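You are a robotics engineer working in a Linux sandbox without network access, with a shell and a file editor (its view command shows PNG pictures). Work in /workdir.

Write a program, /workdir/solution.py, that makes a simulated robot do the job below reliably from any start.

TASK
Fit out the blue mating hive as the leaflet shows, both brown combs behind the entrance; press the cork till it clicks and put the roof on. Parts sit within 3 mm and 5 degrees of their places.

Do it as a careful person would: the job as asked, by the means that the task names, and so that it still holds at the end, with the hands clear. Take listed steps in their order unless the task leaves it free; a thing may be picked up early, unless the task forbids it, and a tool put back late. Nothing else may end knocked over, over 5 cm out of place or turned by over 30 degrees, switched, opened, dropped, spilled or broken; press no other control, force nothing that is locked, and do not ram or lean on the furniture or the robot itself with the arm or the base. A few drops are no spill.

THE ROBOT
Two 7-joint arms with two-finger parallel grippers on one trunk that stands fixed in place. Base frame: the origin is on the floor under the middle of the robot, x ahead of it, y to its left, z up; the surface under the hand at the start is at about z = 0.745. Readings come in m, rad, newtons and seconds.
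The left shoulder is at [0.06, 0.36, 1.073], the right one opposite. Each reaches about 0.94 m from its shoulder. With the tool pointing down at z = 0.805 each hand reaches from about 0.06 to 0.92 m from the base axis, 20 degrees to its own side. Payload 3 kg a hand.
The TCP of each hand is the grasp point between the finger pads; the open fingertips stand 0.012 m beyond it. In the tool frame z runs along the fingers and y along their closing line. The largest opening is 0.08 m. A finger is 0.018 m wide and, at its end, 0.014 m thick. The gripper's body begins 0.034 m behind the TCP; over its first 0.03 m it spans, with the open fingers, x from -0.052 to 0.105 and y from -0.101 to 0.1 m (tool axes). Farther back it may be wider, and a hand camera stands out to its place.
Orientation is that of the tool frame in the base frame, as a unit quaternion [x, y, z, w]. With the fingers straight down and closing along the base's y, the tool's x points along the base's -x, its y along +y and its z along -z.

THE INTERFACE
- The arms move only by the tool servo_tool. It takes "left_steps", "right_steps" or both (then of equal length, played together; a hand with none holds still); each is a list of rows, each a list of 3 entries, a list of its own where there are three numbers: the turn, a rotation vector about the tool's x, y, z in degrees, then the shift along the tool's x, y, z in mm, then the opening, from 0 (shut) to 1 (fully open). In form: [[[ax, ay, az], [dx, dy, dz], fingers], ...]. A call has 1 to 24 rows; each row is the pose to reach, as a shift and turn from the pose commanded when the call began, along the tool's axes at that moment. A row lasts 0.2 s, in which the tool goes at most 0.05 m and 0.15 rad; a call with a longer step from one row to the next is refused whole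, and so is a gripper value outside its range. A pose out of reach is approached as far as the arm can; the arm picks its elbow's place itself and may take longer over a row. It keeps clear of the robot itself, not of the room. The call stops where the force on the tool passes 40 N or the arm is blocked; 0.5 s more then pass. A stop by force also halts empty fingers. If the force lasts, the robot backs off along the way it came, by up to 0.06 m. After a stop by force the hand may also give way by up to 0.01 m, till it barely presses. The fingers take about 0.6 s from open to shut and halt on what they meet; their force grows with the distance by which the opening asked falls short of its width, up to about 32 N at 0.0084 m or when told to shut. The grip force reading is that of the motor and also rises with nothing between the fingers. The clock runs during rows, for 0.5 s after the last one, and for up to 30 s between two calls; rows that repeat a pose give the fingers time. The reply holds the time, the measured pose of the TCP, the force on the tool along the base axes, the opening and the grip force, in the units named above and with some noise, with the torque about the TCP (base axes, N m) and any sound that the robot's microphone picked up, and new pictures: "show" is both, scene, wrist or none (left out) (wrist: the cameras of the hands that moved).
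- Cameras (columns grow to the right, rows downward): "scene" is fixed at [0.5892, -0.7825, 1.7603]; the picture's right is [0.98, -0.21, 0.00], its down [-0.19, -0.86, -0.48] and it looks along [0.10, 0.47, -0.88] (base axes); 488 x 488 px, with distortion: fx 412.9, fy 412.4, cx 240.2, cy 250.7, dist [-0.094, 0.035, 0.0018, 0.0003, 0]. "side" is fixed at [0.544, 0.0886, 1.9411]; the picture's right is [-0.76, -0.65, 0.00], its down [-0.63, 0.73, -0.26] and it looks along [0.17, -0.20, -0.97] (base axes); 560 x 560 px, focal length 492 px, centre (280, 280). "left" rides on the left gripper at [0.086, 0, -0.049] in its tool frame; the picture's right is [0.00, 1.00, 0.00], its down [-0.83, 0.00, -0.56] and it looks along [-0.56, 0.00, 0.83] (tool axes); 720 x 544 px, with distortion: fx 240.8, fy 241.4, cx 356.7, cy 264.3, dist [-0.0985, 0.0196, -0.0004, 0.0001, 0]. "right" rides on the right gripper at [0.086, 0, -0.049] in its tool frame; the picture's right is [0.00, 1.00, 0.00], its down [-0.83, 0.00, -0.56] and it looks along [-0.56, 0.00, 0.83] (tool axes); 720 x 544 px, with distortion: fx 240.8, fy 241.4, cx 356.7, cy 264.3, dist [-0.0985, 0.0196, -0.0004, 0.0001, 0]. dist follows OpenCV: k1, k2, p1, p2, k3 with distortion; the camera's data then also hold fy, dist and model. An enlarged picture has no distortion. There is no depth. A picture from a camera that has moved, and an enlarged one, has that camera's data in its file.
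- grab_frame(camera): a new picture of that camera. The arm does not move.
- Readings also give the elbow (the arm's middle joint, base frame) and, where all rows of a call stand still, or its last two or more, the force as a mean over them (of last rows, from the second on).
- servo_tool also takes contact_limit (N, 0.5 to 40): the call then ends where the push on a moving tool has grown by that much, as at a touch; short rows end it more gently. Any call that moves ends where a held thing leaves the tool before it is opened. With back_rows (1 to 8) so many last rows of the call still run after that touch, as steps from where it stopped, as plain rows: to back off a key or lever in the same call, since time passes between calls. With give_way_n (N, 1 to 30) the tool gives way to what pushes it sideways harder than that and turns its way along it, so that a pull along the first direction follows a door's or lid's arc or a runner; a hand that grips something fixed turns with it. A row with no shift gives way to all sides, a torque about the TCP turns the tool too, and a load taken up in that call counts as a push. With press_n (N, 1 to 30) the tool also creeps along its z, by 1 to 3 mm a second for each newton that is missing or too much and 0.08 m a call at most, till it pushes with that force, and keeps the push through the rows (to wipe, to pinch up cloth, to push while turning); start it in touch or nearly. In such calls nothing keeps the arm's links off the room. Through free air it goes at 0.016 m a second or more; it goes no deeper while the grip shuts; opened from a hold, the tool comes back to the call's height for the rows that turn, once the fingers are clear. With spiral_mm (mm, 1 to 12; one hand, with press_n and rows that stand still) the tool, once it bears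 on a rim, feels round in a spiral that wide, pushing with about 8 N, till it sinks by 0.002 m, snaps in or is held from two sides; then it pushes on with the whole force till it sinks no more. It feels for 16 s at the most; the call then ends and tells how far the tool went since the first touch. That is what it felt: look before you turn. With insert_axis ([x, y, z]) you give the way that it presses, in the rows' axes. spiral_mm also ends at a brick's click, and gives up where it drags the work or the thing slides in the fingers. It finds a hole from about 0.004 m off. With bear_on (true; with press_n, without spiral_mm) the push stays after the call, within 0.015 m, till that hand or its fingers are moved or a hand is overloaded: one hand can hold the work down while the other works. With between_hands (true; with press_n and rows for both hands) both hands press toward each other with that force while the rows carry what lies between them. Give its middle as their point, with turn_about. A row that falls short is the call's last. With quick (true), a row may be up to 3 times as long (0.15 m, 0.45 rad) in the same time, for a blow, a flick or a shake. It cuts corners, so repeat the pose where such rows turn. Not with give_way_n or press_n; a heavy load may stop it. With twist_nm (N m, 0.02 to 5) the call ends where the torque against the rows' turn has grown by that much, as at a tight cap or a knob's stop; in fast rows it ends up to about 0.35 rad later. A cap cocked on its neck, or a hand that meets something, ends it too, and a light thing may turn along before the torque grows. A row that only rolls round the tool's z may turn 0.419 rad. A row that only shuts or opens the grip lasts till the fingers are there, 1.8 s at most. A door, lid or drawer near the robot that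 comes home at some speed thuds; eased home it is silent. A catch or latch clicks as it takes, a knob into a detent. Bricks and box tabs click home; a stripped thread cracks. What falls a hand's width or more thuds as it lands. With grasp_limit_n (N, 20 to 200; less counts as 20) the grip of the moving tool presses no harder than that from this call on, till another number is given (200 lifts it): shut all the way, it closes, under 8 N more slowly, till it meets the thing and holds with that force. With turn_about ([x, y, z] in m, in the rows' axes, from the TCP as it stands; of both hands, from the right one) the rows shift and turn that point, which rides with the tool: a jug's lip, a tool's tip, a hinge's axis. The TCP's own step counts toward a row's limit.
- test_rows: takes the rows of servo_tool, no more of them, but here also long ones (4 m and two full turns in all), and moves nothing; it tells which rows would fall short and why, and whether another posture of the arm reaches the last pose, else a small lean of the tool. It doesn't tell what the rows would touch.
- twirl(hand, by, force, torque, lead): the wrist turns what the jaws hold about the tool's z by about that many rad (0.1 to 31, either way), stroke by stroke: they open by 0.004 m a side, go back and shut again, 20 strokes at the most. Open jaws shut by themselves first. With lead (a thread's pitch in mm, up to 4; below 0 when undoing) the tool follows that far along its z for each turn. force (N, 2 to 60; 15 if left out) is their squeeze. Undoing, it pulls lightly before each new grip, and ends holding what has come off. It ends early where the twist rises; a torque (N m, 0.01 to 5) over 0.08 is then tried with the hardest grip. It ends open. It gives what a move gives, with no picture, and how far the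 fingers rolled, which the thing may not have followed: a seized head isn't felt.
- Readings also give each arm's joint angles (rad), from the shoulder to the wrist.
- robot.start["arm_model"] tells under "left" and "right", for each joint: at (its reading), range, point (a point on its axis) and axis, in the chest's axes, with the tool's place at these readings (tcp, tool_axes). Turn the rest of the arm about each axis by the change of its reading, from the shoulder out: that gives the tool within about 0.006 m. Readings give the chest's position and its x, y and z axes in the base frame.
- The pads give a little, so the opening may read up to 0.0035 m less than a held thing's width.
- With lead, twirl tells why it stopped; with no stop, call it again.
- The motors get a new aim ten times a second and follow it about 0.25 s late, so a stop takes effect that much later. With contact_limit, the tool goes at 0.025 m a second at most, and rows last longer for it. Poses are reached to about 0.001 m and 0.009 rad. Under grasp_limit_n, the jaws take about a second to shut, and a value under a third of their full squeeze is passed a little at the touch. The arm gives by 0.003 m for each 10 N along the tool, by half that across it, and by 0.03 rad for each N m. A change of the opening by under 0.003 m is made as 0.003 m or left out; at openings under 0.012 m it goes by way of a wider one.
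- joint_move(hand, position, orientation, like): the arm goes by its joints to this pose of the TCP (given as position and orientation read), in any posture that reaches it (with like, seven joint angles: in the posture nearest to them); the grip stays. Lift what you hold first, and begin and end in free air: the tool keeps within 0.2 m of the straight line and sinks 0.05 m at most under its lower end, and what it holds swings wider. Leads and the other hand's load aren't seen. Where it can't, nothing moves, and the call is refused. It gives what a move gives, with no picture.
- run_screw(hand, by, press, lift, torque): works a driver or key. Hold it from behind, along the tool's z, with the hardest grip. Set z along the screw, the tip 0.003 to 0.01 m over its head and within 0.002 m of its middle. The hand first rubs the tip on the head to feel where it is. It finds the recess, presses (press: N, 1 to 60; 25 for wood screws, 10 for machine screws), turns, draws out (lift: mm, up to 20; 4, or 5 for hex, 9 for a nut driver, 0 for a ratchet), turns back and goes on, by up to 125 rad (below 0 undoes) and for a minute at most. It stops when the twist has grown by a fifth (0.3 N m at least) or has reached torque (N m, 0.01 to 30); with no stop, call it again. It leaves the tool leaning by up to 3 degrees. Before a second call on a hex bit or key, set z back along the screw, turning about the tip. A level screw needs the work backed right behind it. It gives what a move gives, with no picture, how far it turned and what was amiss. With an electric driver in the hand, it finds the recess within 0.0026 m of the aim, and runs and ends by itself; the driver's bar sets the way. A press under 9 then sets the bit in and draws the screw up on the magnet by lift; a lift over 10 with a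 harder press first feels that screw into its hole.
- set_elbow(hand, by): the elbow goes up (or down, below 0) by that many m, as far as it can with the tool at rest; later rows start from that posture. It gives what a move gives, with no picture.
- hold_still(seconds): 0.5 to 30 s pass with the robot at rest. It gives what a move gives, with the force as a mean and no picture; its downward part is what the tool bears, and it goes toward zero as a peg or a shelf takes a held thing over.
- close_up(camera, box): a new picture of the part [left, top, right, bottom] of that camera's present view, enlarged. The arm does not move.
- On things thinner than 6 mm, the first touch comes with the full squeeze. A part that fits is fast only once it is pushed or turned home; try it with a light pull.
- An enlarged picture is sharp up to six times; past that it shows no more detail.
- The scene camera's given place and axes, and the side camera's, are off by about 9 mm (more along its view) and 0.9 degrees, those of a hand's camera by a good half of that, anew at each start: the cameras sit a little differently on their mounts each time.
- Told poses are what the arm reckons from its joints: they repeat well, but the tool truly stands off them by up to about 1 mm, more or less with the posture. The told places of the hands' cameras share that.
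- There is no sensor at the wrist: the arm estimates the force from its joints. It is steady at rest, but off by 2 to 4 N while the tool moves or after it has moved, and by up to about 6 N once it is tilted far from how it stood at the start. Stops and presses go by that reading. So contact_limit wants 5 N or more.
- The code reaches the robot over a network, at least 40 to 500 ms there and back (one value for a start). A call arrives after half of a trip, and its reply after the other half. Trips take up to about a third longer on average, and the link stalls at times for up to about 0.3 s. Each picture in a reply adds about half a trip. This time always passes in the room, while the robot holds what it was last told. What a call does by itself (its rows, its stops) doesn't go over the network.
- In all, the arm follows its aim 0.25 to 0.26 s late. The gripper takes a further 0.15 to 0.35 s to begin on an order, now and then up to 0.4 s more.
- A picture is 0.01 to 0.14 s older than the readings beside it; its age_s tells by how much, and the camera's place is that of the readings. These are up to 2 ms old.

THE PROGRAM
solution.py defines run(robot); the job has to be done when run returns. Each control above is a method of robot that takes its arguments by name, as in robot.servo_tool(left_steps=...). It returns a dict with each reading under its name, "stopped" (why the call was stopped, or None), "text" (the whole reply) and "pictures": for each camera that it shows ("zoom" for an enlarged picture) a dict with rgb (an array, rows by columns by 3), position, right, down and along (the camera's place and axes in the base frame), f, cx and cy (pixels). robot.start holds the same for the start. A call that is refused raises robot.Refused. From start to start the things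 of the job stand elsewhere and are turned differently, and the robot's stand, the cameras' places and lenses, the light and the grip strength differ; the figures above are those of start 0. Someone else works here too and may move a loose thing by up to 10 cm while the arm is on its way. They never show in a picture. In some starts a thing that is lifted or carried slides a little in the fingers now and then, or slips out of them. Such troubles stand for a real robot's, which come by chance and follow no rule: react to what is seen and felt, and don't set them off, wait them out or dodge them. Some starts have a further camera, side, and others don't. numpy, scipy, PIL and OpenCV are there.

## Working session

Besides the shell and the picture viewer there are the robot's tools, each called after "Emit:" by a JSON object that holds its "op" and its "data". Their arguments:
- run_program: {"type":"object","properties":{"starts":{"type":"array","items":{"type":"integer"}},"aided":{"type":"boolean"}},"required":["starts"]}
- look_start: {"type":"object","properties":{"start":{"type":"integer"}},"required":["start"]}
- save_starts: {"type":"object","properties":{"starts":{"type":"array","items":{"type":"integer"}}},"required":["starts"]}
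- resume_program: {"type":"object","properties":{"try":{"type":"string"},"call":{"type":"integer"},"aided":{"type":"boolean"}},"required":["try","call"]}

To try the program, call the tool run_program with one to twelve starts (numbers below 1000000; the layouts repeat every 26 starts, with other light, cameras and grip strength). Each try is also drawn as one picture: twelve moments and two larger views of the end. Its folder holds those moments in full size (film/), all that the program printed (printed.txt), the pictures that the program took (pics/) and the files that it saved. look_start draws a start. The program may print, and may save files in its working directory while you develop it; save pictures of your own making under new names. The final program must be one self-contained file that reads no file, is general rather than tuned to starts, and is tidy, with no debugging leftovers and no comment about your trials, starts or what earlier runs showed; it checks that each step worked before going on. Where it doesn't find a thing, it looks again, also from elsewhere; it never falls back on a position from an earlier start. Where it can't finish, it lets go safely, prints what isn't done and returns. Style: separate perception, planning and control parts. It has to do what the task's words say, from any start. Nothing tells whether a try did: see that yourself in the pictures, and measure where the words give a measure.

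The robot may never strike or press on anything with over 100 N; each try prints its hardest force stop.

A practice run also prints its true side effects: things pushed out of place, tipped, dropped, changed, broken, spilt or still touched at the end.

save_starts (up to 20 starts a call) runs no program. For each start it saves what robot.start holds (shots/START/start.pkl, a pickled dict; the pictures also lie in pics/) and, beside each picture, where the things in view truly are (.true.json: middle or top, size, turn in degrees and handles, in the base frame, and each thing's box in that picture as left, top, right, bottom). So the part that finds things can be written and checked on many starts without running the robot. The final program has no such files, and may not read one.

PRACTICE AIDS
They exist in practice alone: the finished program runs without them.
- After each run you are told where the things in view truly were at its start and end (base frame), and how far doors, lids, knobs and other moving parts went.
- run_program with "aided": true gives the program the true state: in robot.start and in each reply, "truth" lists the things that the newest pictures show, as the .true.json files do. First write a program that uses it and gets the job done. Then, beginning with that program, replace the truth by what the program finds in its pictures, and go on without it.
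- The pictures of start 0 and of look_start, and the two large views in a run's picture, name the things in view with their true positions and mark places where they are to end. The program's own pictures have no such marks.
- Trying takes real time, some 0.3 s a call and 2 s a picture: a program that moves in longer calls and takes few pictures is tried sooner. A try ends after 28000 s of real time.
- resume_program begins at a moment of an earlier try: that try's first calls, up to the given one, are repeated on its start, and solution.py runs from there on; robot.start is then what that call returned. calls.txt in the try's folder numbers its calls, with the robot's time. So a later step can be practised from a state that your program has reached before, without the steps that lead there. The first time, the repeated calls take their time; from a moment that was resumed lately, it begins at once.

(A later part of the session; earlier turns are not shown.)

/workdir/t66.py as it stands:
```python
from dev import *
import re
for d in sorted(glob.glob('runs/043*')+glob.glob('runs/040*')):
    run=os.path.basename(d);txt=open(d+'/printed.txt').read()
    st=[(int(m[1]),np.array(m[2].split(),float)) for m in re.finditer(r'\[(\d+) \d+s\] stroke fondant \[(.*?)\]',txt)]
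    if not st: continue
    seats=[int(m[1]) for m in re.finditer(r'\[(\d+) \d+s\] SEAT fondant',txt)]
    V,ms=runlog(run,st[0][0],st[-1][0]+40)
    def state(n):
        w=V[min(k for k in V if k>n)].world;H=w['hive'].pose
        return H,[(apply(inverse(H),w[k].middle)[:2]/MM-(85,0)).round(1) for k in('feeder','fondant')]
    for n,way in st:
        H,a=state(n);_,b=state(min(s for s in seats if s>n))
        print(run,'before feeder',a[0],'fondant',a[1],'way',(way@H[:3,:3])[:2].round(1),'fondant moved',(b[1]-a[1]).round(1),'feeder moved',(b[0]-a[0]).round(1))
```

```bash
cd /workdir; cat src/b_models.py; cat mkres.py
```

```text
# ======================================================================================
# Models: the things of the job and the gripper (millimetres, origin at the bottom's middle)
# ======================================================================================

TABLE = 0.745
BOARD = 12 * MM
ROUND = 24          # turns about its axis that stand for a round thing's


@dataclass
class Colour:
    """A hue, and the saturations and brightnesses from which a pixel begins to count and counts fully."""
    hue: float
    spread: float
    saturation: tuple
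    brightness: tuple = (8, 20)
    stands_out: bool = True     # from the wood around it


COLOURS = {
    "blue": Colour(205, 28, (0.10, 0.22)),
    "red": Colour(6, 11, (0.55, 0.72)),
    "purple": Colour(293, 38, (0.30, 0.45)),
    "green": Colour(118, 38, (0.30, 0.45)),
    "yellow": Colour(47, 9, (0.58, 0.70)),
    "orange": Colour(27, 11, (0.62, 0.96), (30, 55)),
    "white": Colour(0, 400, (0.52, 0.20), (50, 90), False),
    "brown": Colour(25, 16, (0.15, 0.35), (175, 140), False),
}

DELICATE = ("wax",)

SLOTS_X = (-95, -63, -31, 1, 33)
EXCLUDER_X, FEEDER_X, ENTRANCE_X = 52, 85, -47
RACK_X, RACK_Y = (-63, -20, 23, 66, 109), 65


def hive_solid():
    pieces = [box((-119, 119), (-59.7, 59.7), (0, 8), "blue"),
              box((ENTRANCE_X - 40, ENTRANCE_X + 40), (-85, -59.7), (1.5, 7.7), "blue")]
    gaps = [(x - 9.7, x + 9.7) for x in SLOTS_X] + [(EXCLUDER_X - 2.7, EXCLUDER_X + 2.7)]
    ends = [-111.5, *itertools.chain(*gaps), 111.5]
    for side in (-1, 1):
        pieces += [box((-119, 119), (side * 48, side * 59.7), (0, 81.7), "blue"),
                   box((-119, 119), (side * 55, side * 59.7), (0, 100), "blue"),
                   box((side * 111.5, side * 119), (-59.7, 59.7), (0, 94.5), "blue"),
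                   box((side * 114.4, side * 119), (-59.7, 59.7), (0, 100), "blue"),
                   box((ENTRANCE_X + side * 21, ENTRANCE_X + side * 25.8), (-68, -59.7), (7.7, 39.2), "steel"),
                   box((ENTRANCE_X + side * 15, ENTRANCE_X + side * 21), (-68, -64.7), (7.7, 39.2), "steel")]
        pieces += [box((EXCLUDER_X + way * 2.7, EXCLUDER_X + way * 6.3), (side * 42, side * 48), (8, 85.2), "wood")
                   for way in (-1, 1)]
        for start, end in zip(ends[::2], ends[1::2]):
            tops = (start + 2 * (start > ends[0]), end - 2 * (end < ends[-1]))
            profile = [*itertools.product((start, end), (81.7, 90.4)), *((x, 94.5) for x in tops)]
            pieces.append(prism(profile, (side * 48, side * 55), "wood"))
    return Solid(pieces)


def feeder_solid():
    pieces = [box((-22, 22), (-43.6, 43.6), (0, 4), "orange")]
    for side in (-1, 1):
        pieces += [box((side * 22, side * 25), (-46.4, 46.4), (0, 83.6), "orange"),
                   box((-22, 22), (side * 43.6, side * 46.4), (0, 83.6), "orange")]
    return Solid(pieces)


def frame_solid(colour, comb_half):
    pieces = [box((-9, 9), (-53.5, 53.5), (66, 78), colour), box((-6, 6), (-44, 44), (0, 4), colour),
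              box((-comb_half, comb_half), (-39.5, 39.5), (4, 66), colour)]
    return Solid(pieces + [box((-6, 6), (side * 39.5, side * 44), (0, 66), colour) for side in (-1, 1)])


def cover_solid():
    holes = [turned([(radius, 5), (radius, 6.02)], "hole", (x, 0)) for x, radius in ((ENTRANCE_X, 6.1), (FEEDER_X, 11))]
    return Solid([box((-113, 113), (-53.5, 53.5), (0, 6), "amber"),
                  bevelled((-10, 45), (-7, 7), (5.9, 20), 2, "handle"), *holes])


def frame_board_solid():
    pieces = [box((-140, 140), (-135, 135), (0, 12), "wood"),
              box((-115.5, -49.5), (-122.5, -92.5), (12, 27), "wood"),
              box((-103.5, -61.5), (-110, -105), (26, 27.02), "hole"),
              box((-132, -34), (-64.5, -25.5), (12, 46), "wood"),
              turned([(6.1, 45), (6.1, 46.02)], "hole", (-54.5, -45)),
              box((-130, -102), (RACK_Y - 55, RACK_Y + 55), (12, 35), "wood")]
    for side in (-1, 1):
        rail = (RACK_Y + side * 48, RACK_Y + side * 58)
        pieces += [box((-84, 131), rail, (74, 86), "wood"),
                   box((-84, 131), (RACK_Y + side * 55, RACK_Y + side * 58), (86, 90), "wood"),
                   box((-84, -74), rail, (12, 74), "wood"), box((121, 131), rail, (12, 74), "wood")]
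    return Solid(pieces)


@functools.lru_cache(maxsize=None)
def finger_solid(opening_mm):
    pieces = []
    for side in (-1, 1):
        def across(*ys):
            return [side * (opening_mm / 2 + y) for y in ys]
        pieces += [prism([(x * half, z) for half, z in ((9.3, -7.5), (9.3, 9), (6.5, 11.8)) for x in (-1, 1)],
                         across(0, 15.3), "robot"),
                   Piece([(x * half, y, z) for half, ys, z in ((9.5, (1, 16), -7), (11, (12, 27), -23))
                          for x in (-1, 1) for y in across(*ys)], "robot"),
                   box((-11, 11), across(10, 27), (-36, -23), "robot")]
    return Solid(pieces)


PALM = Solid([
    Piece([(x * half, y, z) for half, z in ((21, -34), (31, -65), (31, -112)) for x in (-1, 1) for y in (-102, 102)],
          "robot"),
    box((-53, -20), (-14, 14), (-84, -46), "robot"),
    Piece([(x, y, z) for x, z in ((76, -51), (112, -51), (112, -85), (30, -105), (30, -85)) for y in (-15, 15)],
          "lens"),
    box((-25, 25), (-105, 95), (-160, -112), "robot"),
    turned([(48, -112), (55, -260)], "robot", sides=12)])


def gripper_solid(opening):
    pieces = [piece for piece in PALM.pieces if piece.material == "robot"]
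    return Solid([*finger_solid(round(opening / MM)).pieces, *pieces])


@dataclass
class Site:
    """A place where the pads can hold a thing: its middle, the closing line, the width and a cost."""
    point: tuple
    closing: np.ndarray
    width: float
    cost: float = 0.0
    play: float = 9.0       # how much wider the jaws come
    step: float = 15.0      # degrees between the sides from which they may come


@dataclass(eq=False)
class Kind:
    solid: Solid
    colour: str = None      # by which it can be found in any pose
    spins: int = 1          # equal turns about z that leave it, and its sites, as they were
    sites: list = ()
    rests: tuple = (EZ,)    # its own directions that may point up when it is set down
    brinks: tuple = ()      # those that point up where, let go, it falls into the first of its rests
    flats: tuple = (EZ,)    # those that point up where it shows level faces to find it by
    on_table: bool = False  # always stands upright on the bare table
    lid: bool = False       # hides its seat from the camera
    flips: bool = False     # is the same upside down
    plain: bool = False     # has no lines or marks on its faces
    squeeze: float = 200    # the hardest grip that it may be given, in N
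    slack: float = 4.0      # how far the width of the jaws that hold it may be off

    @property
    def least_support(self):
        """How well pictures have to bear it out; the plain outline of a lid is easily met by chance."""
        return 0.62 if self.lid else 0.38


def frame_kind(colour, comb_half):
    sites = [Site((0, 0, 72), EX, 18), Site((0, 25, 72), EX, 18, 1.5), Site((0, 46, 72), EX, 18, 2.5),
             Site((4, 54, 72), EZ, 12, 3), Site((-4, 54, 72), EZ, 12, 3)]
    return Kind(frame_solid(colour, comb_half), colour, 2, sites, rests=(unit((0, 66, 9.5)),), flats=(EX,))


BROWN_COMB, YELLOW_FRAME = frame_kind("brown", 8.5), frame_kind("yellow", 1)

KINDS = {
    "hive": Kind(hive_solid(), on_table=True, rests=(), sites=[
        site for side in (-1, 1) for site in (*(Site((x, side * 53.85, 91), EY, 11.7) for x in (-79, -15, 17)),
                                              Site((side * 115.25, 0, 89), EX, 7.5, 1),
                                              Site((0, side * 57.35, 99), EY, 4.7, 2))]),
    "frame board": Kind(frame_board_solid(), on_table=True),
    "roof board": Kind(Solid([box((-135, 135), (-145, 145), (0, 12), "wood")]), spins=2, on_table=True),
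    "feeder": Kind(feeder_solid(), "orange", 2, [
        Site((23.5, 0, 77), EX, 3), Site((0, 45, 77), EY, 3, 1),
        *(Site((0, y, z), EX, 50, 1) for y in (0, 32) for z in (12, 42, 74))], rests=(EZ, EY)),
    "fondant": Kind(Solid([rounded((-17.7, 17.7), (-39, 39), (0, 66), 5, "white")]), "white", 2, [
        Site((0, 0, 58), EX, 36), Site((0, 29, 33), EX, 36, 1), Site((7, 0, 33), EZ, 66, 1),
        *(Site((0, y, 54), EX, 36, 1) for y in (-29, 29))],
                    rests=(EZ, EY), flips=True, plain=True, squeeze=20, slack=8),
    "excluder": Kind(Solid([box((-2, 2), (-47, 47), (0, 84), "green")]), "green", 2, [
        Site((0, 0, 76), EX, 4), *(Site((0, 40, z), EX, 4, 2) for z in (42, 76))], rests=(), flats=(), flips=True),
    "brown comb 1": BROWN_COMB, "brown comb 2": BROWN_COMB,
    "yellow frame 1": YELLOW_FRAME, "yellow frame 2": YELLOW_FRAME, "yellow frame 3": YELLOW_FRAME,
    "gate": Kind(Solid([box((-20, 20), (-2, 2), (0, 52), "red"), bevelled((-8, 8), (-19, -1.9), (36, 52), 2, "red")]),
                 "red", 1, [Site((0, -12.5, 45), EX, 16, step=7.5),
                            Site((0, 0, 8), EY, 4, 1), Site((0, -8.5, 44), EY, 21, 1),
                            *(Site((0, 0, z), EX, 40, 0.5) for z in (12, 28, 42)),
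                            *(Site((x, 0, 18), EY, 4, 1) for x in (-13, 13)),
                            *(Site((x, 0, 26), EZ, 52, 1.5) for x in (-13, 13))],
                 rests=(rot(EX, -65 * DEG) @ EZ, -EY), flats=(),
                 brinks=(unit((0, 0.03, 1)), unit((0.47, 0.85, 0.24)), unit((-0.47, 0.85, 0.24)))),
    "inner cover": Kind(cover_solid(), sites=[Site((1, 0, 14), EY, 14), Site((18, 0, 14), EY, 14, 1)], lid=True),
    "cell holder": Kind(Solid([turned([(2, 0), (3.6, 2.2), (4.5, 5.5), (5, 12), (5, 21)], "wax"),
                               turned([(5.2, 21), (5.2, 30)], "cup"), turned([(12, 30), (12, 33)], "purple"),
                               turned([(7, 33), (7, 45), (6, 46)], "purple")]), "purple", ROUND,
                        [Site((0, 0, 43.5), EX, 14, step=90), Site((0, 0, 41), EX, 14, 0.3, step=7.5),
                         Site((0, 0, 41), EX, 14, 2.3, 4.4, 7.5), Site((0, 0, 31.5), EX, 24, 3)],
                        rests=(rot(EY, 74 * DEG) @ EZ,), flats=()),
    "cork": Kind(Solid([turned([(8.7, 0), (10.2, 5), (10.2, 11)], "cork"),
                        turned([(14.9, 11), (14.9, 24.5), (13.4, 26)], "cork")]), None, ROUND,
                 [Site((0, 0, 19), EX, 29.8), Site((0, 0, 5), EX, 20.4, 2)], rests=(EZ, EX), flats=(EZ, -EZ)),
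    "roof": Kind(Solid([box((-127.2, 127.2), (-68, 68), (0, 43), "grey"), box((-128, 128), (-69, 69), (43, 44), "tin"),
                        bevelled((-45, 45), (-8, 8), (43.9, 63), 3, "handle")]), None, 2,
                 [Site((0, 0, 53), EY, 16), Site((18, 0, 53), EY, 16, 1.5)], lid=True),
}


@dataclass(eq=False)
class Place:
    """Where a part goes: what it goes into (None for the open table) and its pose there."""
    base: str
    seat: np.ndarray
    entry: float = 0.0      # how far above its seat the part meets the narrowest spot
    drop: float = 2 * MM    # how far it may slide into its seat by itself
    roomy: bool = False     # the seat's walls don't centre the part
    wide: tuple = (0, 0, 0)  # how far it keeps to the side, in the base's axes, on its way down to that spot


def place(base, position_mm, entry_mm, drop_mm, turn=None):
    return Place(base, pose(turn, np.multiply(position_mm, MM)), entry_mm * MM, drop_mm * MM)


# The leaflet's steps.
LEAFLET = {
    "feeder": place("hive", (FEEDER_X, 0, 8), 86.5, 4),
    "fondant": replace(place("feeder", (0, 0, 4), 80, 45), roomy=True),
    "excluder": place("hive", (EXCLUDER_X, 0, 8), 77.2, 18),
    "brown comb 1": place("hive", (SLOTS_X[1], 0, 16), 18, 19),
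    "brown comb 2": place("hive", (SLOTS_X[2], 0, 16), 18, 19),
    "yellow frame 1": place("hive", (SLOTS_X[0], 0, 16), 18, 19),
    "yellow frame 2": place("hive", (SLOTS_X[3], 0, 16), 18, 19),
    "yellow frame 3": place("hive", (SLOTS_X[4], 0, 16), 18, 19),
    "gate": replace(place("hive", (ENTRANCE_X, -62, 8), 31.2, 16), wide=-2.5 * MM * EY),
    "inner cover": place("hive", (0, 0, 94.5), 5.5, 2),
    "cell holder": place("inner cover", (ENTRANCE_X, 0, -24), 30, 10),
    "cork": place("inner cover", (FEEDER_X, 0, -5), 11, 2),
    "roof": place("hive", (0, 0, 85), 15, 2),
}

# The stands on the frame board: the parts are looked for there first, and can be put there to take a new grip.
RACK = [place("frame board", (x, RACK_Y, 20), 70, 4) for x in RACK_X]
STANDS = {
    KINDS["excluder"]: [place("frame board", (-116, RACK_Y, 12), 23, 4)],
    BROWN_COMB: RACK,
    YELLOW_FRAME: RACK,
    KINDS["gate"]: [place("frame board", (-82.5, -107.5, 12), 15, 8, rot(EZ, turn)) for turn in (0, np.pi)],
    KINDS["cell holder"]: [place("frame board", (-54.5, -45, 16), 30, 10)],
    KINDS["cork"]: [place("frame board", (-111, -45, 35), 11, 4)],
}


def body_of(name, at):
    return Body(name, KINDS[name].solid, at)


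def twins_of(name, at):
    """All poses in which the thing looks and works as it does at this one."""
    count = KINDS[name].spins
    if count == ROUND:
        level = np.cross(at[:3, 2], EZ) if np.sin(tilt_of(at)) > 0.2 else np.cross(EY, at[:3, 2])
        at = pose(np.column_stack([unit(level), np.cross(at[:3, 2], unit(level)), at[:3, 2]]), at[:3, 3])
    overturned = pose(rot(EX, np.pi), EZ * KINDS[name].solid.high[2])
    return np.array([at @ pose(rot(EZ, 2 * np.pi * k / count)) @ flip
                     for flip in (np.eye(4), overturned)[:1 + KINDS[name].flips] for k in range(count)])
"""python3 mkres.py RUN STEP [LAST] [more tails]: builds solution.py to resume at that step"""
import sys,glob,pickle,base64,os,json
import numpy as np
run,step=sys.argv[1:3];last=sys.argv[3] if len(sys.argv)>3 else 'roof'
d=glob.glob(f'runs/{run}*')[0];s=pickle.load(open(d+'/snaps.pkl','rb'))[step]
def plain(x):
    if isinstance(x,dict): return {k:plain(v) for k,v in x.items()}
    if isinstance(x,(list,tuple,set)): return [plain(v) for v in x]
    if isinstance(x,np.ndarray): return x.tolist()
    if isinstance(x,np.generic): return x.item()
    return x
open('t_res.py','w').write(f'''
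_S={plain(s)!r}
_AT={int(os.environ.get('AT',0))};_N[0]=_AT or _S['n']
def _init3(self,robot):
    st=dict(_S['start'],text='')
    for a in _S['arms']: st.update(a['reply'])
    if _AT: st.update({{k:v for k,v in robot.start.items() if k.startswith(('left_','right_'))}})
    for p in st['pictures'].values(): p['rgb']=np.zeros(p['rgb'],np.uint8)
    robot.start=st;_init2(self,robot)
    for a,b in zip(self.mover.arms,_S['arms']): a.mount.error=np.array(b['error']);a.aim=np.array(b['aim']);a.opening=b['opening']
    for a in self.mover.arms if _AT else (): a.aim=a.tool;a.opening=a.width
    w=self.world;w.bodies={{n:body_of(n,np.array(T)) for n,T in _S['poses'].items()}};w.bases=dict(_S['bases']);w.unsure=set(_S['unsure']);self.done=list(_S['done']);w.mark_table()
    if _AT: w.unsure.add({step!r})
    if 'table' in _S: w.table=np.array(_S['table'])
Job.__init__=_init3
Scout.survey=Job.prepare=lambda self:None
_names=list(LEAFLET);_todo=_names[_names.index({step!r}):_names.index({last!r})+1]
_step=Job.step
Job.step=lambda self,name:_step(self,name) if name in _todo else True
''')
os.system('python3 build.py t_all.py t_log.py t_res.py '+' '.join(sys.argv[4:]));print('resume',os.path.basename(d),'call',s['n'])
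```

```bash
cd /workdir; sed -n 1,175p src/c_fitting.py; grep -n "def offset_of" -A14 src/*.py
```

```text
# ======================================================================================
# Perception, part 1: colours, camera views and fitting solids to the edges in pictures
# ======================================================================================

LONG_EDGE = 40      # pixels past which more of the same straight edge tells little more


def ramp(value, start, end):
    return np.clip((value - start) / (end - start), 0, 1)


def likeness(material, rgb):
    """How much (0 to 1) each pixel looks like the material."""
    colour = COLOURS[material]
    hsv = cv2.cvtColor(np.asarray(rgb, np.float32).reshape(-1, 1, 3), cv2.COLOR_RGB2HSV).reshape(rgb.shape)
    off = np.abs((hsv[..., 0] - colour.hue + 180) % 360 - 180)
    return (ramp(off, colour.spread * 1.3, colour.spread * 0.8) * ramp(hsv[..., 1], *colour.saturation)
            * ramp(hsv[..., 2], *colour.brightness))


class Mount:
    """How a camera truly sits, against its told place: a shift and a turn in its own axes."""

    def __init__(self, shift_doubt, turn_doubt):
        self.error = np.zeros(6)
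        self.doubt = np.r_[shift_doubt, [turn_doubt] * 3]

    @property
    def correction(self):
        return pose(rot(self.error[3:]), self.error[:3])


class View:
    """A picture with its camera, and the robot's own parts that may stand in it."""

    def __init__(self, picture, mount):
        self.rgb = np.asarray(picture["rgb"])[..., :3]
        left, _, right = np.linalg.svd(np.column_stack([picture[axis] for axis in ("right", "down", "along")]))
        self.told = pose(left @ right, picture["position"])
        self.focal = float(picture["f"])
        self.centre = np.array([picture["cx"], picture["cy"]], float)
        self.size = np.array(self.rgb.shape[1::-1])
        if picture.get("dist") is not None:
            lens = np.array([[self.focal, 0, self.centre[0] - 0.5],
                             [0, picture.get("fy", self.focal), self.centre[1] - 0.5], [0, 0, 1]])
            plain = lens.copy()
            plain[1, 1] = self.focal
            self.rgb = cv2.undistort(self.rgb, lens, np.asarray(picture["dist"], float), None, plain)
        self.smooth = cv2.GaussianBlur(self.rgb.astype(np.float32), (0, 0), 0.8)
        self.mount, self.robot_parts = mount, []

    def slopes(self):
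        """The brightness slopes (to the right, downward) in each pixel's most telling colour, evened for noise."""
        root = np.sqrt(self.smooth + 20)
        both = np.stack([cv2.Sobel(root, cv2.CV_32F, *order) * 3 for order in ((1, 0), (0, 1))], axis=-1)
        return np.take_along_axis(both, (both ** 2).sum(3).argmax(2)[..., None, None], 2)[:, :, 0]

    def grain(self):
        """The slope that noise and wood grain alone make in this picture."""
        return float(np.percentile(np.linalg.norm(self.slopes[::3, ::3], axis=2), 35))

    def edges(self):
        """The pixels that lie on edges, a step along the edge from each, and how plain they are."""
        whole = (self.slopes * 10).astype(np.int16)
        least = 15 + 15 * self.grain
        rows, columns = np.nonzero(cv2.Canny(whole[..., 0].copy(), whole[..., 1].copy(), least, least, L2gradient=True))
        slopes = self.slopes[rows, columns]
        plainness = ramp(np.linalg.norm(slopes, axis=1), 1.5 + 1.5 * self.grain, 10 + 3 * self.grain)
        return np.column_stack([columns, rows]) + 0.5, unit(slopes[:, ::-1] * (-1, 1)), plainness

    @property
    def camera(self):
        return self.told @ self.mount.correction

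    def project(self, points):
        local = apply(inverse(self.camera), points)
        return self.focal * local[..., :2] / np.maximum(local[..., 2:], 1e-3) + self.centre

    def rays(self, pixels):
        flat = (np.asarray(pixels, float) - self.centre) / self.focal
        return unit(np.concatenate([flat, np.ones(flat.shape[:-1] + (1,))], axis=-1)) @ self.camera[:3, :3].T

    def on_level(self, pixels, height):
        rays, origin = self.rays(pixels), self.camera[:3, 3]
        return origin + rays * (height - origin[2]) / np.minimum(rays[..., 2:], -1e-3)

    def hits(self, pixels, body, others):
        """What these pixels should show, as cast gives it; the body has the index 0."""
        around = [other for other in (*others, *self.robot_parts) if other.name != body.name]
        return cast(self.camera[:3, 3], self.rays(pixels), [body, *around])

    def inside(self, pixels, margin=0):
        return np.all((pixels > margin) & (pixels < self.size - margin), axis=-1)

    def sample(self, image, pixels):
        grid = (pixels.reshape(-1, 1, 2) - 0.5).astype(np.float32)
        values = [cv2.remap(image, part, None, cv2.INTER_LINEAR, borderMode=cv2.BORDER_REPLICATE)
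                  for part in np.array_split(grid, len(grid) // 30000 + 1)]
        return np.concatenate(values).reshape(pixels.shape[:-1] + image.shape[2:])

    def covered(self, bodies, counts):
        """The pixels on and just around those pieces of the bodies that count."""
        mask = np.zeros(self.size[::-1], np.uint8)
        for body in bodies:
            for piece in body.solid.pieces:
                points = apply(body.pose, piece.points)
                if counts(piece, points):
                    pixels = np.clip(self.project(points), -3000, 3000).astype(np.int32)
                    cv2.fillConvexPoly(mask, cv2.convexHull(pixels), 1)
        return cv2.dilate(mask, np.ones((7, 7))) > 0

    def pixel_size(self, point):
        return max(apply(inverse(self.camera), point)[2], 0.02) / self.focal


@dataclass
class Outline:
    """Points on those edges of a body that a view should show."""
    local: np.ndarray        # in the body's frame
    normal: np.ndarray       # across the edge, in the picture
    materials: np.ndarray    # on the edge's two sides
    worth: np.ndarray        # pixels of edge that each point stands for; fewer on long edges and faint ones

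    def select(self, chosen):
        return Outline(*(values[chosen] for values in vars(self).values()))


def outline(body, view, others, count=350):
    solid, eye = body.solid, view.camera[:3, 3]
    ends = solid.points[solid.edge_ends]
    facing = np.einsum("esk,ek->es", solid.edge_normals, apply(inverse(body.pose), eye) - ends.mean(1)) > 0
    gentle = (solid.edge_normals[:, 0] * solid.edge_normals[:, 1]).sum(1) > 0.9
    ahead = (apply(inverse(view.camera) @ body.pose, ends)[..., 2] > 0.01).all(1)
    edges = np.flatnonzero(np.where(gentle, facing[:, 0] != facing[:, 1], facing.any(1)) & ahead)
    tips = view.project(apply(body.pose, ends[edges]))
    lengths = np.minimum(np.linalg.norm(tips[:, 1] - tips[:, 0], axis=1), 3000)
    counts = np.where(lengths < 3, 0, np.ceil(lengths / max(4.0, lengths.sum() / (3 * count)))).astype(int)
    which = np.repeat(np.arange(len(edges)), counts)
    share = (np.arange(len(which)) - np.repeat(np.cumsum(counts) - counts, counts) + 0.5) / counts[which]
    edge = edges[which]
    local = ends[edge, 0] + share[:, None] * (ends[edge, 1] - ends[edge, 0])
    normal = unit(tips[which, 1] - tips[which, 0]) @ np.array([[0.0, 1], [-1, 0]])
    points = apply(body.pose, local)
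    pixels = view.project(points)
    seen = view.inside(pixels, 4)
    local, normal, which, points, pixels = (x[seen] for x in (local, normal, which, points, pixels))

    sides = np.concatenate([pixels - 0.3 * normal, pixels + 0.3 * normal])
    hits = view.hits(sides, body, others)
    length, face, material, owner = (x.reshape(2, len(pixels), *x.shape[1:]).swapaxes(0, 1) for x in hits)
    behind = np.minimum(length, 9.0) - np.linalg.norm(points - eye, axis=1)[:, None]
    slack = 0.6 * MM + 2 * view.pixel_size(body.middle)
    own, unhidden = owner == 0, behind > -slack
    visible = own.any(1) & unhidden.any(1) & (own | unhidden).all(1)
    real = ((material[:, 0] != material[:, 1]) | ((face[:, 0] * face[:, 1]).sum(1) < 0.9)
            | (behind.max(1) > 2 * slack))
    material[(material == "blue") & (material[:, ::-1] == "white")] = "shade"   # a pale, rounded rim fades into it
    clear = (material != "robot").all(1)
    shown = visible & real & clear
    worth = lengths[which] / counts[which]
    worth /= 1 + np.bincount(which, worth * shown)[which] / LONG_EDGE
    return Outline(local, normal, material, worth * np.where(material[:, 0] == material[:, 1], 0.4, 1)).select(shown)


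def find_edges(view, pixels, shape, reach):
    """For each expected edge: how far off (px) the likeliest edge lies, how plain it is, and how right its colours."""
    steps = np.arange(-int(reach) - 4, int(reach) + 5)
    along = shape.normal @ np.array([[0.0, 1], [-1, 0]])
    grid = pixels[:, None] + steps[:, None] * shape.normal[:, None]
    profile = sum(view.sample(view.smooth, grid + side * along[:, None]) for side in (-1.5, 0, 1.5)) / 3
    slope = np.linalg.norm(profile[:, 2:] - profile[:, :-2], axis=2) / 2
    contrast = slope / np.sqrt(profile[:, 1:-1].max(2) + 20) * 12
src/d_finding.py:189:def offset_of(name, at, goal):
src/d_finding.py-190-    """How far a thing stands off a pose: the way of its middle, and the angle."""
src/d_finding.py-191-    kind = KINDS[name]
src/d_finding.py-192-    way = norm(apply(at, kind.solid.centre) - apply(goal, kind.solid.centre))
src/d_finding.py-193-    if kind.spins == ROUND:
src/d_finding.py-194-        return way, tilt_of(inverse(at) @ goal)
src/d_finding.py-195-    return way, min(angle_between(at, twin) for twin in twins_of(name, goal))
src/d_finding.py-196-
src/d_finding.py-197-
src/d_finding.py-198-def alike(name, first, second, way=5 * MM, angle=12 * DEG):
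src/d_finding.py-199-    return all(np.less(offset_of(name, first, second), (way, angle)))
src/d_finding.py-200-
src/d_finding.py-201-
src/d_finding.py-202-def least_gap(points, bodies):
src/d_finding.py-203-    """How near these points come to the table or the bodies; below zero where they sink in."""
```

```bash
cd /workdir; cat src/h_arm.py; grep -n "def check_seat" -B2 -A28 src/i_mover.py; grep -n "def sight" -A22 src/i_mover.py; python3 t66.py
```

```text
# ======================================================================================
# Control, part 1: one arm with its gripper and camera
# ======================================================================================

WIDEST = 80 * MM
MOST_ROWS = 24
PLAIN_POSTURE = [0, 0.6, 0, 1.7, 0, 1.1, 0]
CAMERA_ON_TOOL = pose(rot(EY, -34.155 * DEG) @ rot(EZ, 90 * DEG), (0.08635, 0, -0.0484))


class Setback(Exception):
    """A step went wrong in a way that another try may mend."""


class NotFound(Setback):
    """A search of the whole table came to nothing."""


class Arm:
    def __init__(self, robot, side):
        self.robot, self.side, self.fellow = robot, side, None
        self.chain = Chain(robot.start, side)
        self.lens = robot.start["pictures"][side]
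        self.mount = Mount((4 * MM, 4 * MM, 8 * MM), 0.6 * DEG)
        self.clicked = False    # since this was last cleared
        self.wound_up = False
        self.hindered = False   # by the other arm
        self.read(robot.start)
        self.aim, self.opening = self.tool, WIDEST
        self.held = None        # a Body in the tool's frame
        self.grasp = None
        self.source = None      # the pose that the held thing was taken from

    def read(self, reply):
        turn = Rotation.from_quat(reply[self.side + "_orientation"]).as_matrix()
        self.tool = pose(turn, reply[self.side + "_position"])
        self.width = reply[self.side + "_width"]
        self.force = np.array(reply[self.side + "_ft_force"])
        self.joints = np.array(reply[self.side + "_joint angles"])
        self.clicked |= "snap" in reply["text"] or "click" in reply["text"]
        self.reply = reply

    @property
    def load(self):
        return self.held.at(self.tool @ self.held.pose) if self.held else None

    @property
    def blind(self):
        return self.held is not None and KINDS[self.held.name].lid

    @property
    def parts(self):
        return [Body("gripper", gripper_solid(self.width), self.tool), *filter(None, [self.load])]

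    @property
    def holding(self):
        """Whether the jaws stand as far apart as the thing between them is wide."""
        return self.held is not None and abs(self.width - self.grasp.width) < min(
            self.grasp.slack, 0.75 * self.grasp.width)

    @property
    def arrived(self):
        return distance(self.tool, self.aim) < 8 * MM and angle_between(self.tool, self.aim) < 4 * DEG

    def play(self, poses, **options):
        """Lead the tool through these poses; tells whether it was stopped on the way."""
        for first in range(0, len(poses), MOST_ROWS):
            part, back = poses[first:first + MOST_ROWS], inverse(self.aim)
            rows = [[(rotvec(back @ step) / DEG).tolist(), ((back @ step)[:3, 3] / MM).tolist(),
                     float(self.opening / WIDEST)] for step in part]
            try:
                self.read(self.robot.servo_tool(**{self.side + "_steps": rows}, **options))
            except self.robot.Refused as refusal:
                raise Setback(f"the {self.side} arm refused a move: {refusal}") from refusal
            self.aim, text = part[-1], self.reply["text"]
            if self.reply["stopped"] or not self.arrived:
                self.wound_up |= "at its end" in text
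                self.hindered |= "the other arm" in text
                self.chain.girth += 20 * MM * ("forearm on something" in text)
                self.aim = self.tool
                if "on the row's line" in text:
                    self.aim_here(min(part, key=lambda step: distance(step, self.tool)))
                elif "the measured one" in text:
                    self.fellow.read(self.reply)
                    self.fellow.aim = self.fellow.tool
                return True
        return False

    def aim_here(self, turn):
        """Take the tool's place for the commanded one."""
        self.aim = pose(turn[:3, :3], self.tool[:3, 3])

    def move(self, poses):
        """A move through free air."""
        if self.play(poses):
            raise Setback(f"the {self.side} arm did not get there: {self.reply['stopped'] or 'out of reach'}")

    def feel(self, poses, limit=8):
        """A slow move that ends at a touch; tells whether there was one."""
        return self.play(poses, contact_limit=limit)

    def bear_down(self, poses, force):
        """Lead the tool through these poses while it presses downward."""
        self.play(poses, press_n=force, insert_axis=(-EZ @ self.aim[:3, :3]).tolist())
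        self.aim_here(poses[-1])

    def ease_off(self):
        """Come up from pressing, and take the place that the tool then springs back to as its aim."""
        rows = creep(self.aim, moved(self.aim, EZ * 30 * MM), 6 * MM)
        self.play(rows + rows[-1:] * 3)
        self.aim_here(rows[-1])

    def set_fingers(self, opening, **options):
        self.opening = float(np.clip(opening, 0, WIDEST))
        self.play([self.aim], **options)

    @property
    def contorted(self):
        """Whether the arm has run against a joint's end, or has its shoulder or forearm turned so that it may."""
        return self.wound_up or (abs(self.joints[0]) > 1.7 and self.joints[1] < 0) or abs(self.joints[4]) > 2.2

    def unwind(self, tool):
        """Go by the joints to the plainest posture that has the tool at this pose."""
        try:
            self.read(self.robot.joint_move(hand=self.side, position=tool[:3, 3].tolist(), like=PLAIN_POSTURE,
                                            orientation=Rotation.from_matrix(tool[:3, :3]).as_quat().tolist()))
        except self.robot.Refused:
            return
        self.aim, self.wound_up = self.tool if self.reply["stopped"] else tool, False

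    def aim_for(self, tool):
        """The pose to ask for, near the present one, so that the tool comes to rest at this one."""
        return tool @ inverse(self.tool) @ self.aim

    def look(self, points=None, margin=12 * MM):
        """An enlarged picture around these points, or of all that lies above the fingers."""
        size = np.array(self.lens["rgb"].shape[1::-1])
        low, high = size * (0.16, 0), size * (0.84, 0.68)
        if points is not None:
            local = apply(inverse(self.tool @ CAMERA_ON_TOOL @ self.mount.correction), points)
            flat = capped(local[:, :2] / np.maximum(local[:, 2:], 0.01), 1.6)
            radius = (flat ** 2).sum(1, keepdims=True)
            bend = self.lens.get("dist", (0, 0))
            pixels = self.lens["f"] * flat * (1 + bend[0] * radius + bend[1] * radius ** 2)
            pixels += (self.lens["cx"], self.lens["cy"])
            rim = self.lens["f"] * margin / max(np.median(local[:, 2]), 0.05)
            low, high = np.clip(pixels.min(0) - rim, 0, size), np.clip(pixels.max(0) + rim, 0, size)
        half = np.maximum((high - low) / 2, size / 12)
        middle = np.clip((low + high) / 2, half, size - half)
        corners = [int(value) for value in (*(middle - half), *(middle + half))]
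        view = View(self.robot.close_up(camera=self.side, box=corners)["pictures"]["zoom"], self.mount)
        self.tool = view.told @ inverse(CAMERA_ON_TOOL)
        view.robot_parts = self.parts
        if distance(self.tool, self.aim) > 2.5 * MM:
            self.aim_here(self.aim)
        return view
176-            self.lose(name, self.world.root(name))
177-
178:    def check_seat(self, arm, name, where):
179-        """Look at a part that was let go at a place, in doubt also from two sides, and note whether it sits there."""
180-        world, body = self.world, self.world[name]
181-        views = [arm.look(body.corners, 30 * MM)]
182-        world.unsure.discard(name)
183-        if not sits(world, name, where, views, 0.5):
184-            views += self.circle(arm, body, (-45, 45), 0.1 + 0.4 * body.solid.radius, 30 * MM)
185-            if not sits(world, name, where, views, FAIR_SUPPORT):
186-                world.unsure.add(name)
187-
188-    def side_view(self, arm, root):
189-        """A list with a view, by the idle arm, of the part in this arm's hand and the thing below it; or with none."""
190-        other, load = arm.fellow, arm.load
191-        if not watches(other.aim, load.middle):
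192-            tool = watching_pose(other, load.middle, arm.tool[:3, 1], self.world.ceiling)
193-            if tool is None:
194-                return []
195-            self.mover.fly(other, tool)
196-        view = other.look(np.vstack([load.corners, self.world[root].corners]), 5 * MM)
197-        view.robot_parts += arm.parts
198-        if pin(view, self.world[root], self.world.without(root)):
199-            return [view]
200-        return self.lose(root) if arm.blind else []
201-
202-    def take_aim(self, arm, where):
203-        """Measure where the base stands and how the part, now above its seat, sits in the fingers."""
204-        world, load = self.world, arm.load
205-        views = [arm.look(np.vstack([load.corners, load.at(world.goal(where)).corners]), 20 * MM)]
206-        if where.base:
173:    def sight(self, arm, name):
174-        """Check from where the arm stands that a thing hasn't moved."""
175-        if not follow(self.world, name, [arm.look(self.world[name].corners, 30 * MM)]):
176-            self.lose(name, self.world.root(name))
177-
178-    def check_seat(self, arm, name, where):
179-        """Look at a part that was let go at a place, in doubt also from two sides, and note whether it sits there."""
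180-        world, body = self.world, self.world[name]
181-        views = [arm.look(body.corners, 30 * MM)]
182-        world.unsure.discard(name)
183-        if not sits(world, name, where, views, 0.5):
184-            views += self.circle(arm, body, (-45, 45), 0.1 + 0.4 * body.solid.radius, 30 * MM)
185-            if not sits(world, name, where, views, FAIR_SUPPORT):
186-                world.unsure.add(name)
187-
188-    def side_view(self, arm, root):
189-        """A list with a view, by the idle arm, of the part in this arm's hand and the thing below it; or with none."""
190-        other, load = arm.fellow, arm.load
191-        if not watches(other.aim, load.middle):
192-            tool = watching_pose(other, load.middle, arm.tool[:3, 1], self.world.ceiling)
193-            if tool is None:
194-                return []
195-            self.mover.fly(other, tool)
040_start62 before feeder [ 0.2 -1.3] fondant [-0.9 -4.7] way [1.1 3.4] fondant moved [-0.1  2.3] feeder moved [-0.1  0.2]
040_start63 before feeder [-0.5  0.8] fondant [1.7 4.5] way [-2.2 -3.7] fondant moved [-2.  -3.4] feeder moved [-0.1 -0.3]
040_start64 before feeder [-1.4  1.7] fondant [-4.8  5.3] way [ 3.4 -3.6] fondant moved [ 2.7 -3.4] feeder moved [-0.3 -0.2]
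040_start67 before feeder [-0.8 -0.4] fondant [-2.9 -1.6] way [2.  1.2] fondant moved [1.6 0. ] feeder moved [0.3 0. ]
040_start70 before feeder [-0.7 -0.4] fondant [-3.9  1.7] way [ 3.2 -2.1] fondant moved [ 2.3 -1.7] feeder moved [ 0.3 -0.2]
040_start73 before feeder [0.7 0.7] fondant [-0.5  2.6] way [ 1.2 -1.8] fondant moved [ 1.2 -1.5] feeder moved [ 0.3 -0.1]
043_start74 before feeder [0.5 0.8] fondant [-0.8 -2. ] way [1.4 2.9] fondant moved [-0.2  2.4] feeder moved [-0.1 -0.2]
043_start75 before feeder [-0.8 -1.6] fondant [-3.7 -5.4] way [2.9 3.7] fondant moved [0.8 3.4] feeder moved [-0.9  0.7]
043_start76 before feeder [-1.7 -1.8] fondant [-3.3  0.9] way [ 1.6 -2.7] fondant moved [ 0.5 -2.2] feeder moved [-0.1  2.9]
043_start76 before feeder [-1.8  1.1] fondant [-2.8 -1.3] way [1.  2.4] fondant moved [1.  1.4] feeder moved [ 0.  -0.1]
043_start79 before feeder [-1.7 -1.2] fondant [ 0.6 -1.8] way [-2.3  0.6] fondant moved [-0.9  0.7] feeder moved [0.1 0.2]
043_start82 before feeder [-0.7  0.1] fondant [1.9 0.3] way [-2.6 -0.2] fondant moved [-0.7  0.5] feeder moved [0.3 0.6]
043_start83 before feeder [-0.4 -1.3] fondant [-2.5 -5.6] way [2.1 4.2] fondant moved [2.3 3.9] feeder moved [ 0.3 -0.1]
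043_start84 before feeder [-0.5  0.5] fondant [-0.4 -3.3] way [-0.1  3.8] fondant moved [0.4 3.6] feeder moved [ 0.3 -0.1]
043_start85 before feeder [0.4 1.5] fondant [3.5 4.1] way [-3.1 -2.6] fondant moved [-2.1 -1.8] feeder moved [ 0.3 -0.2]
```

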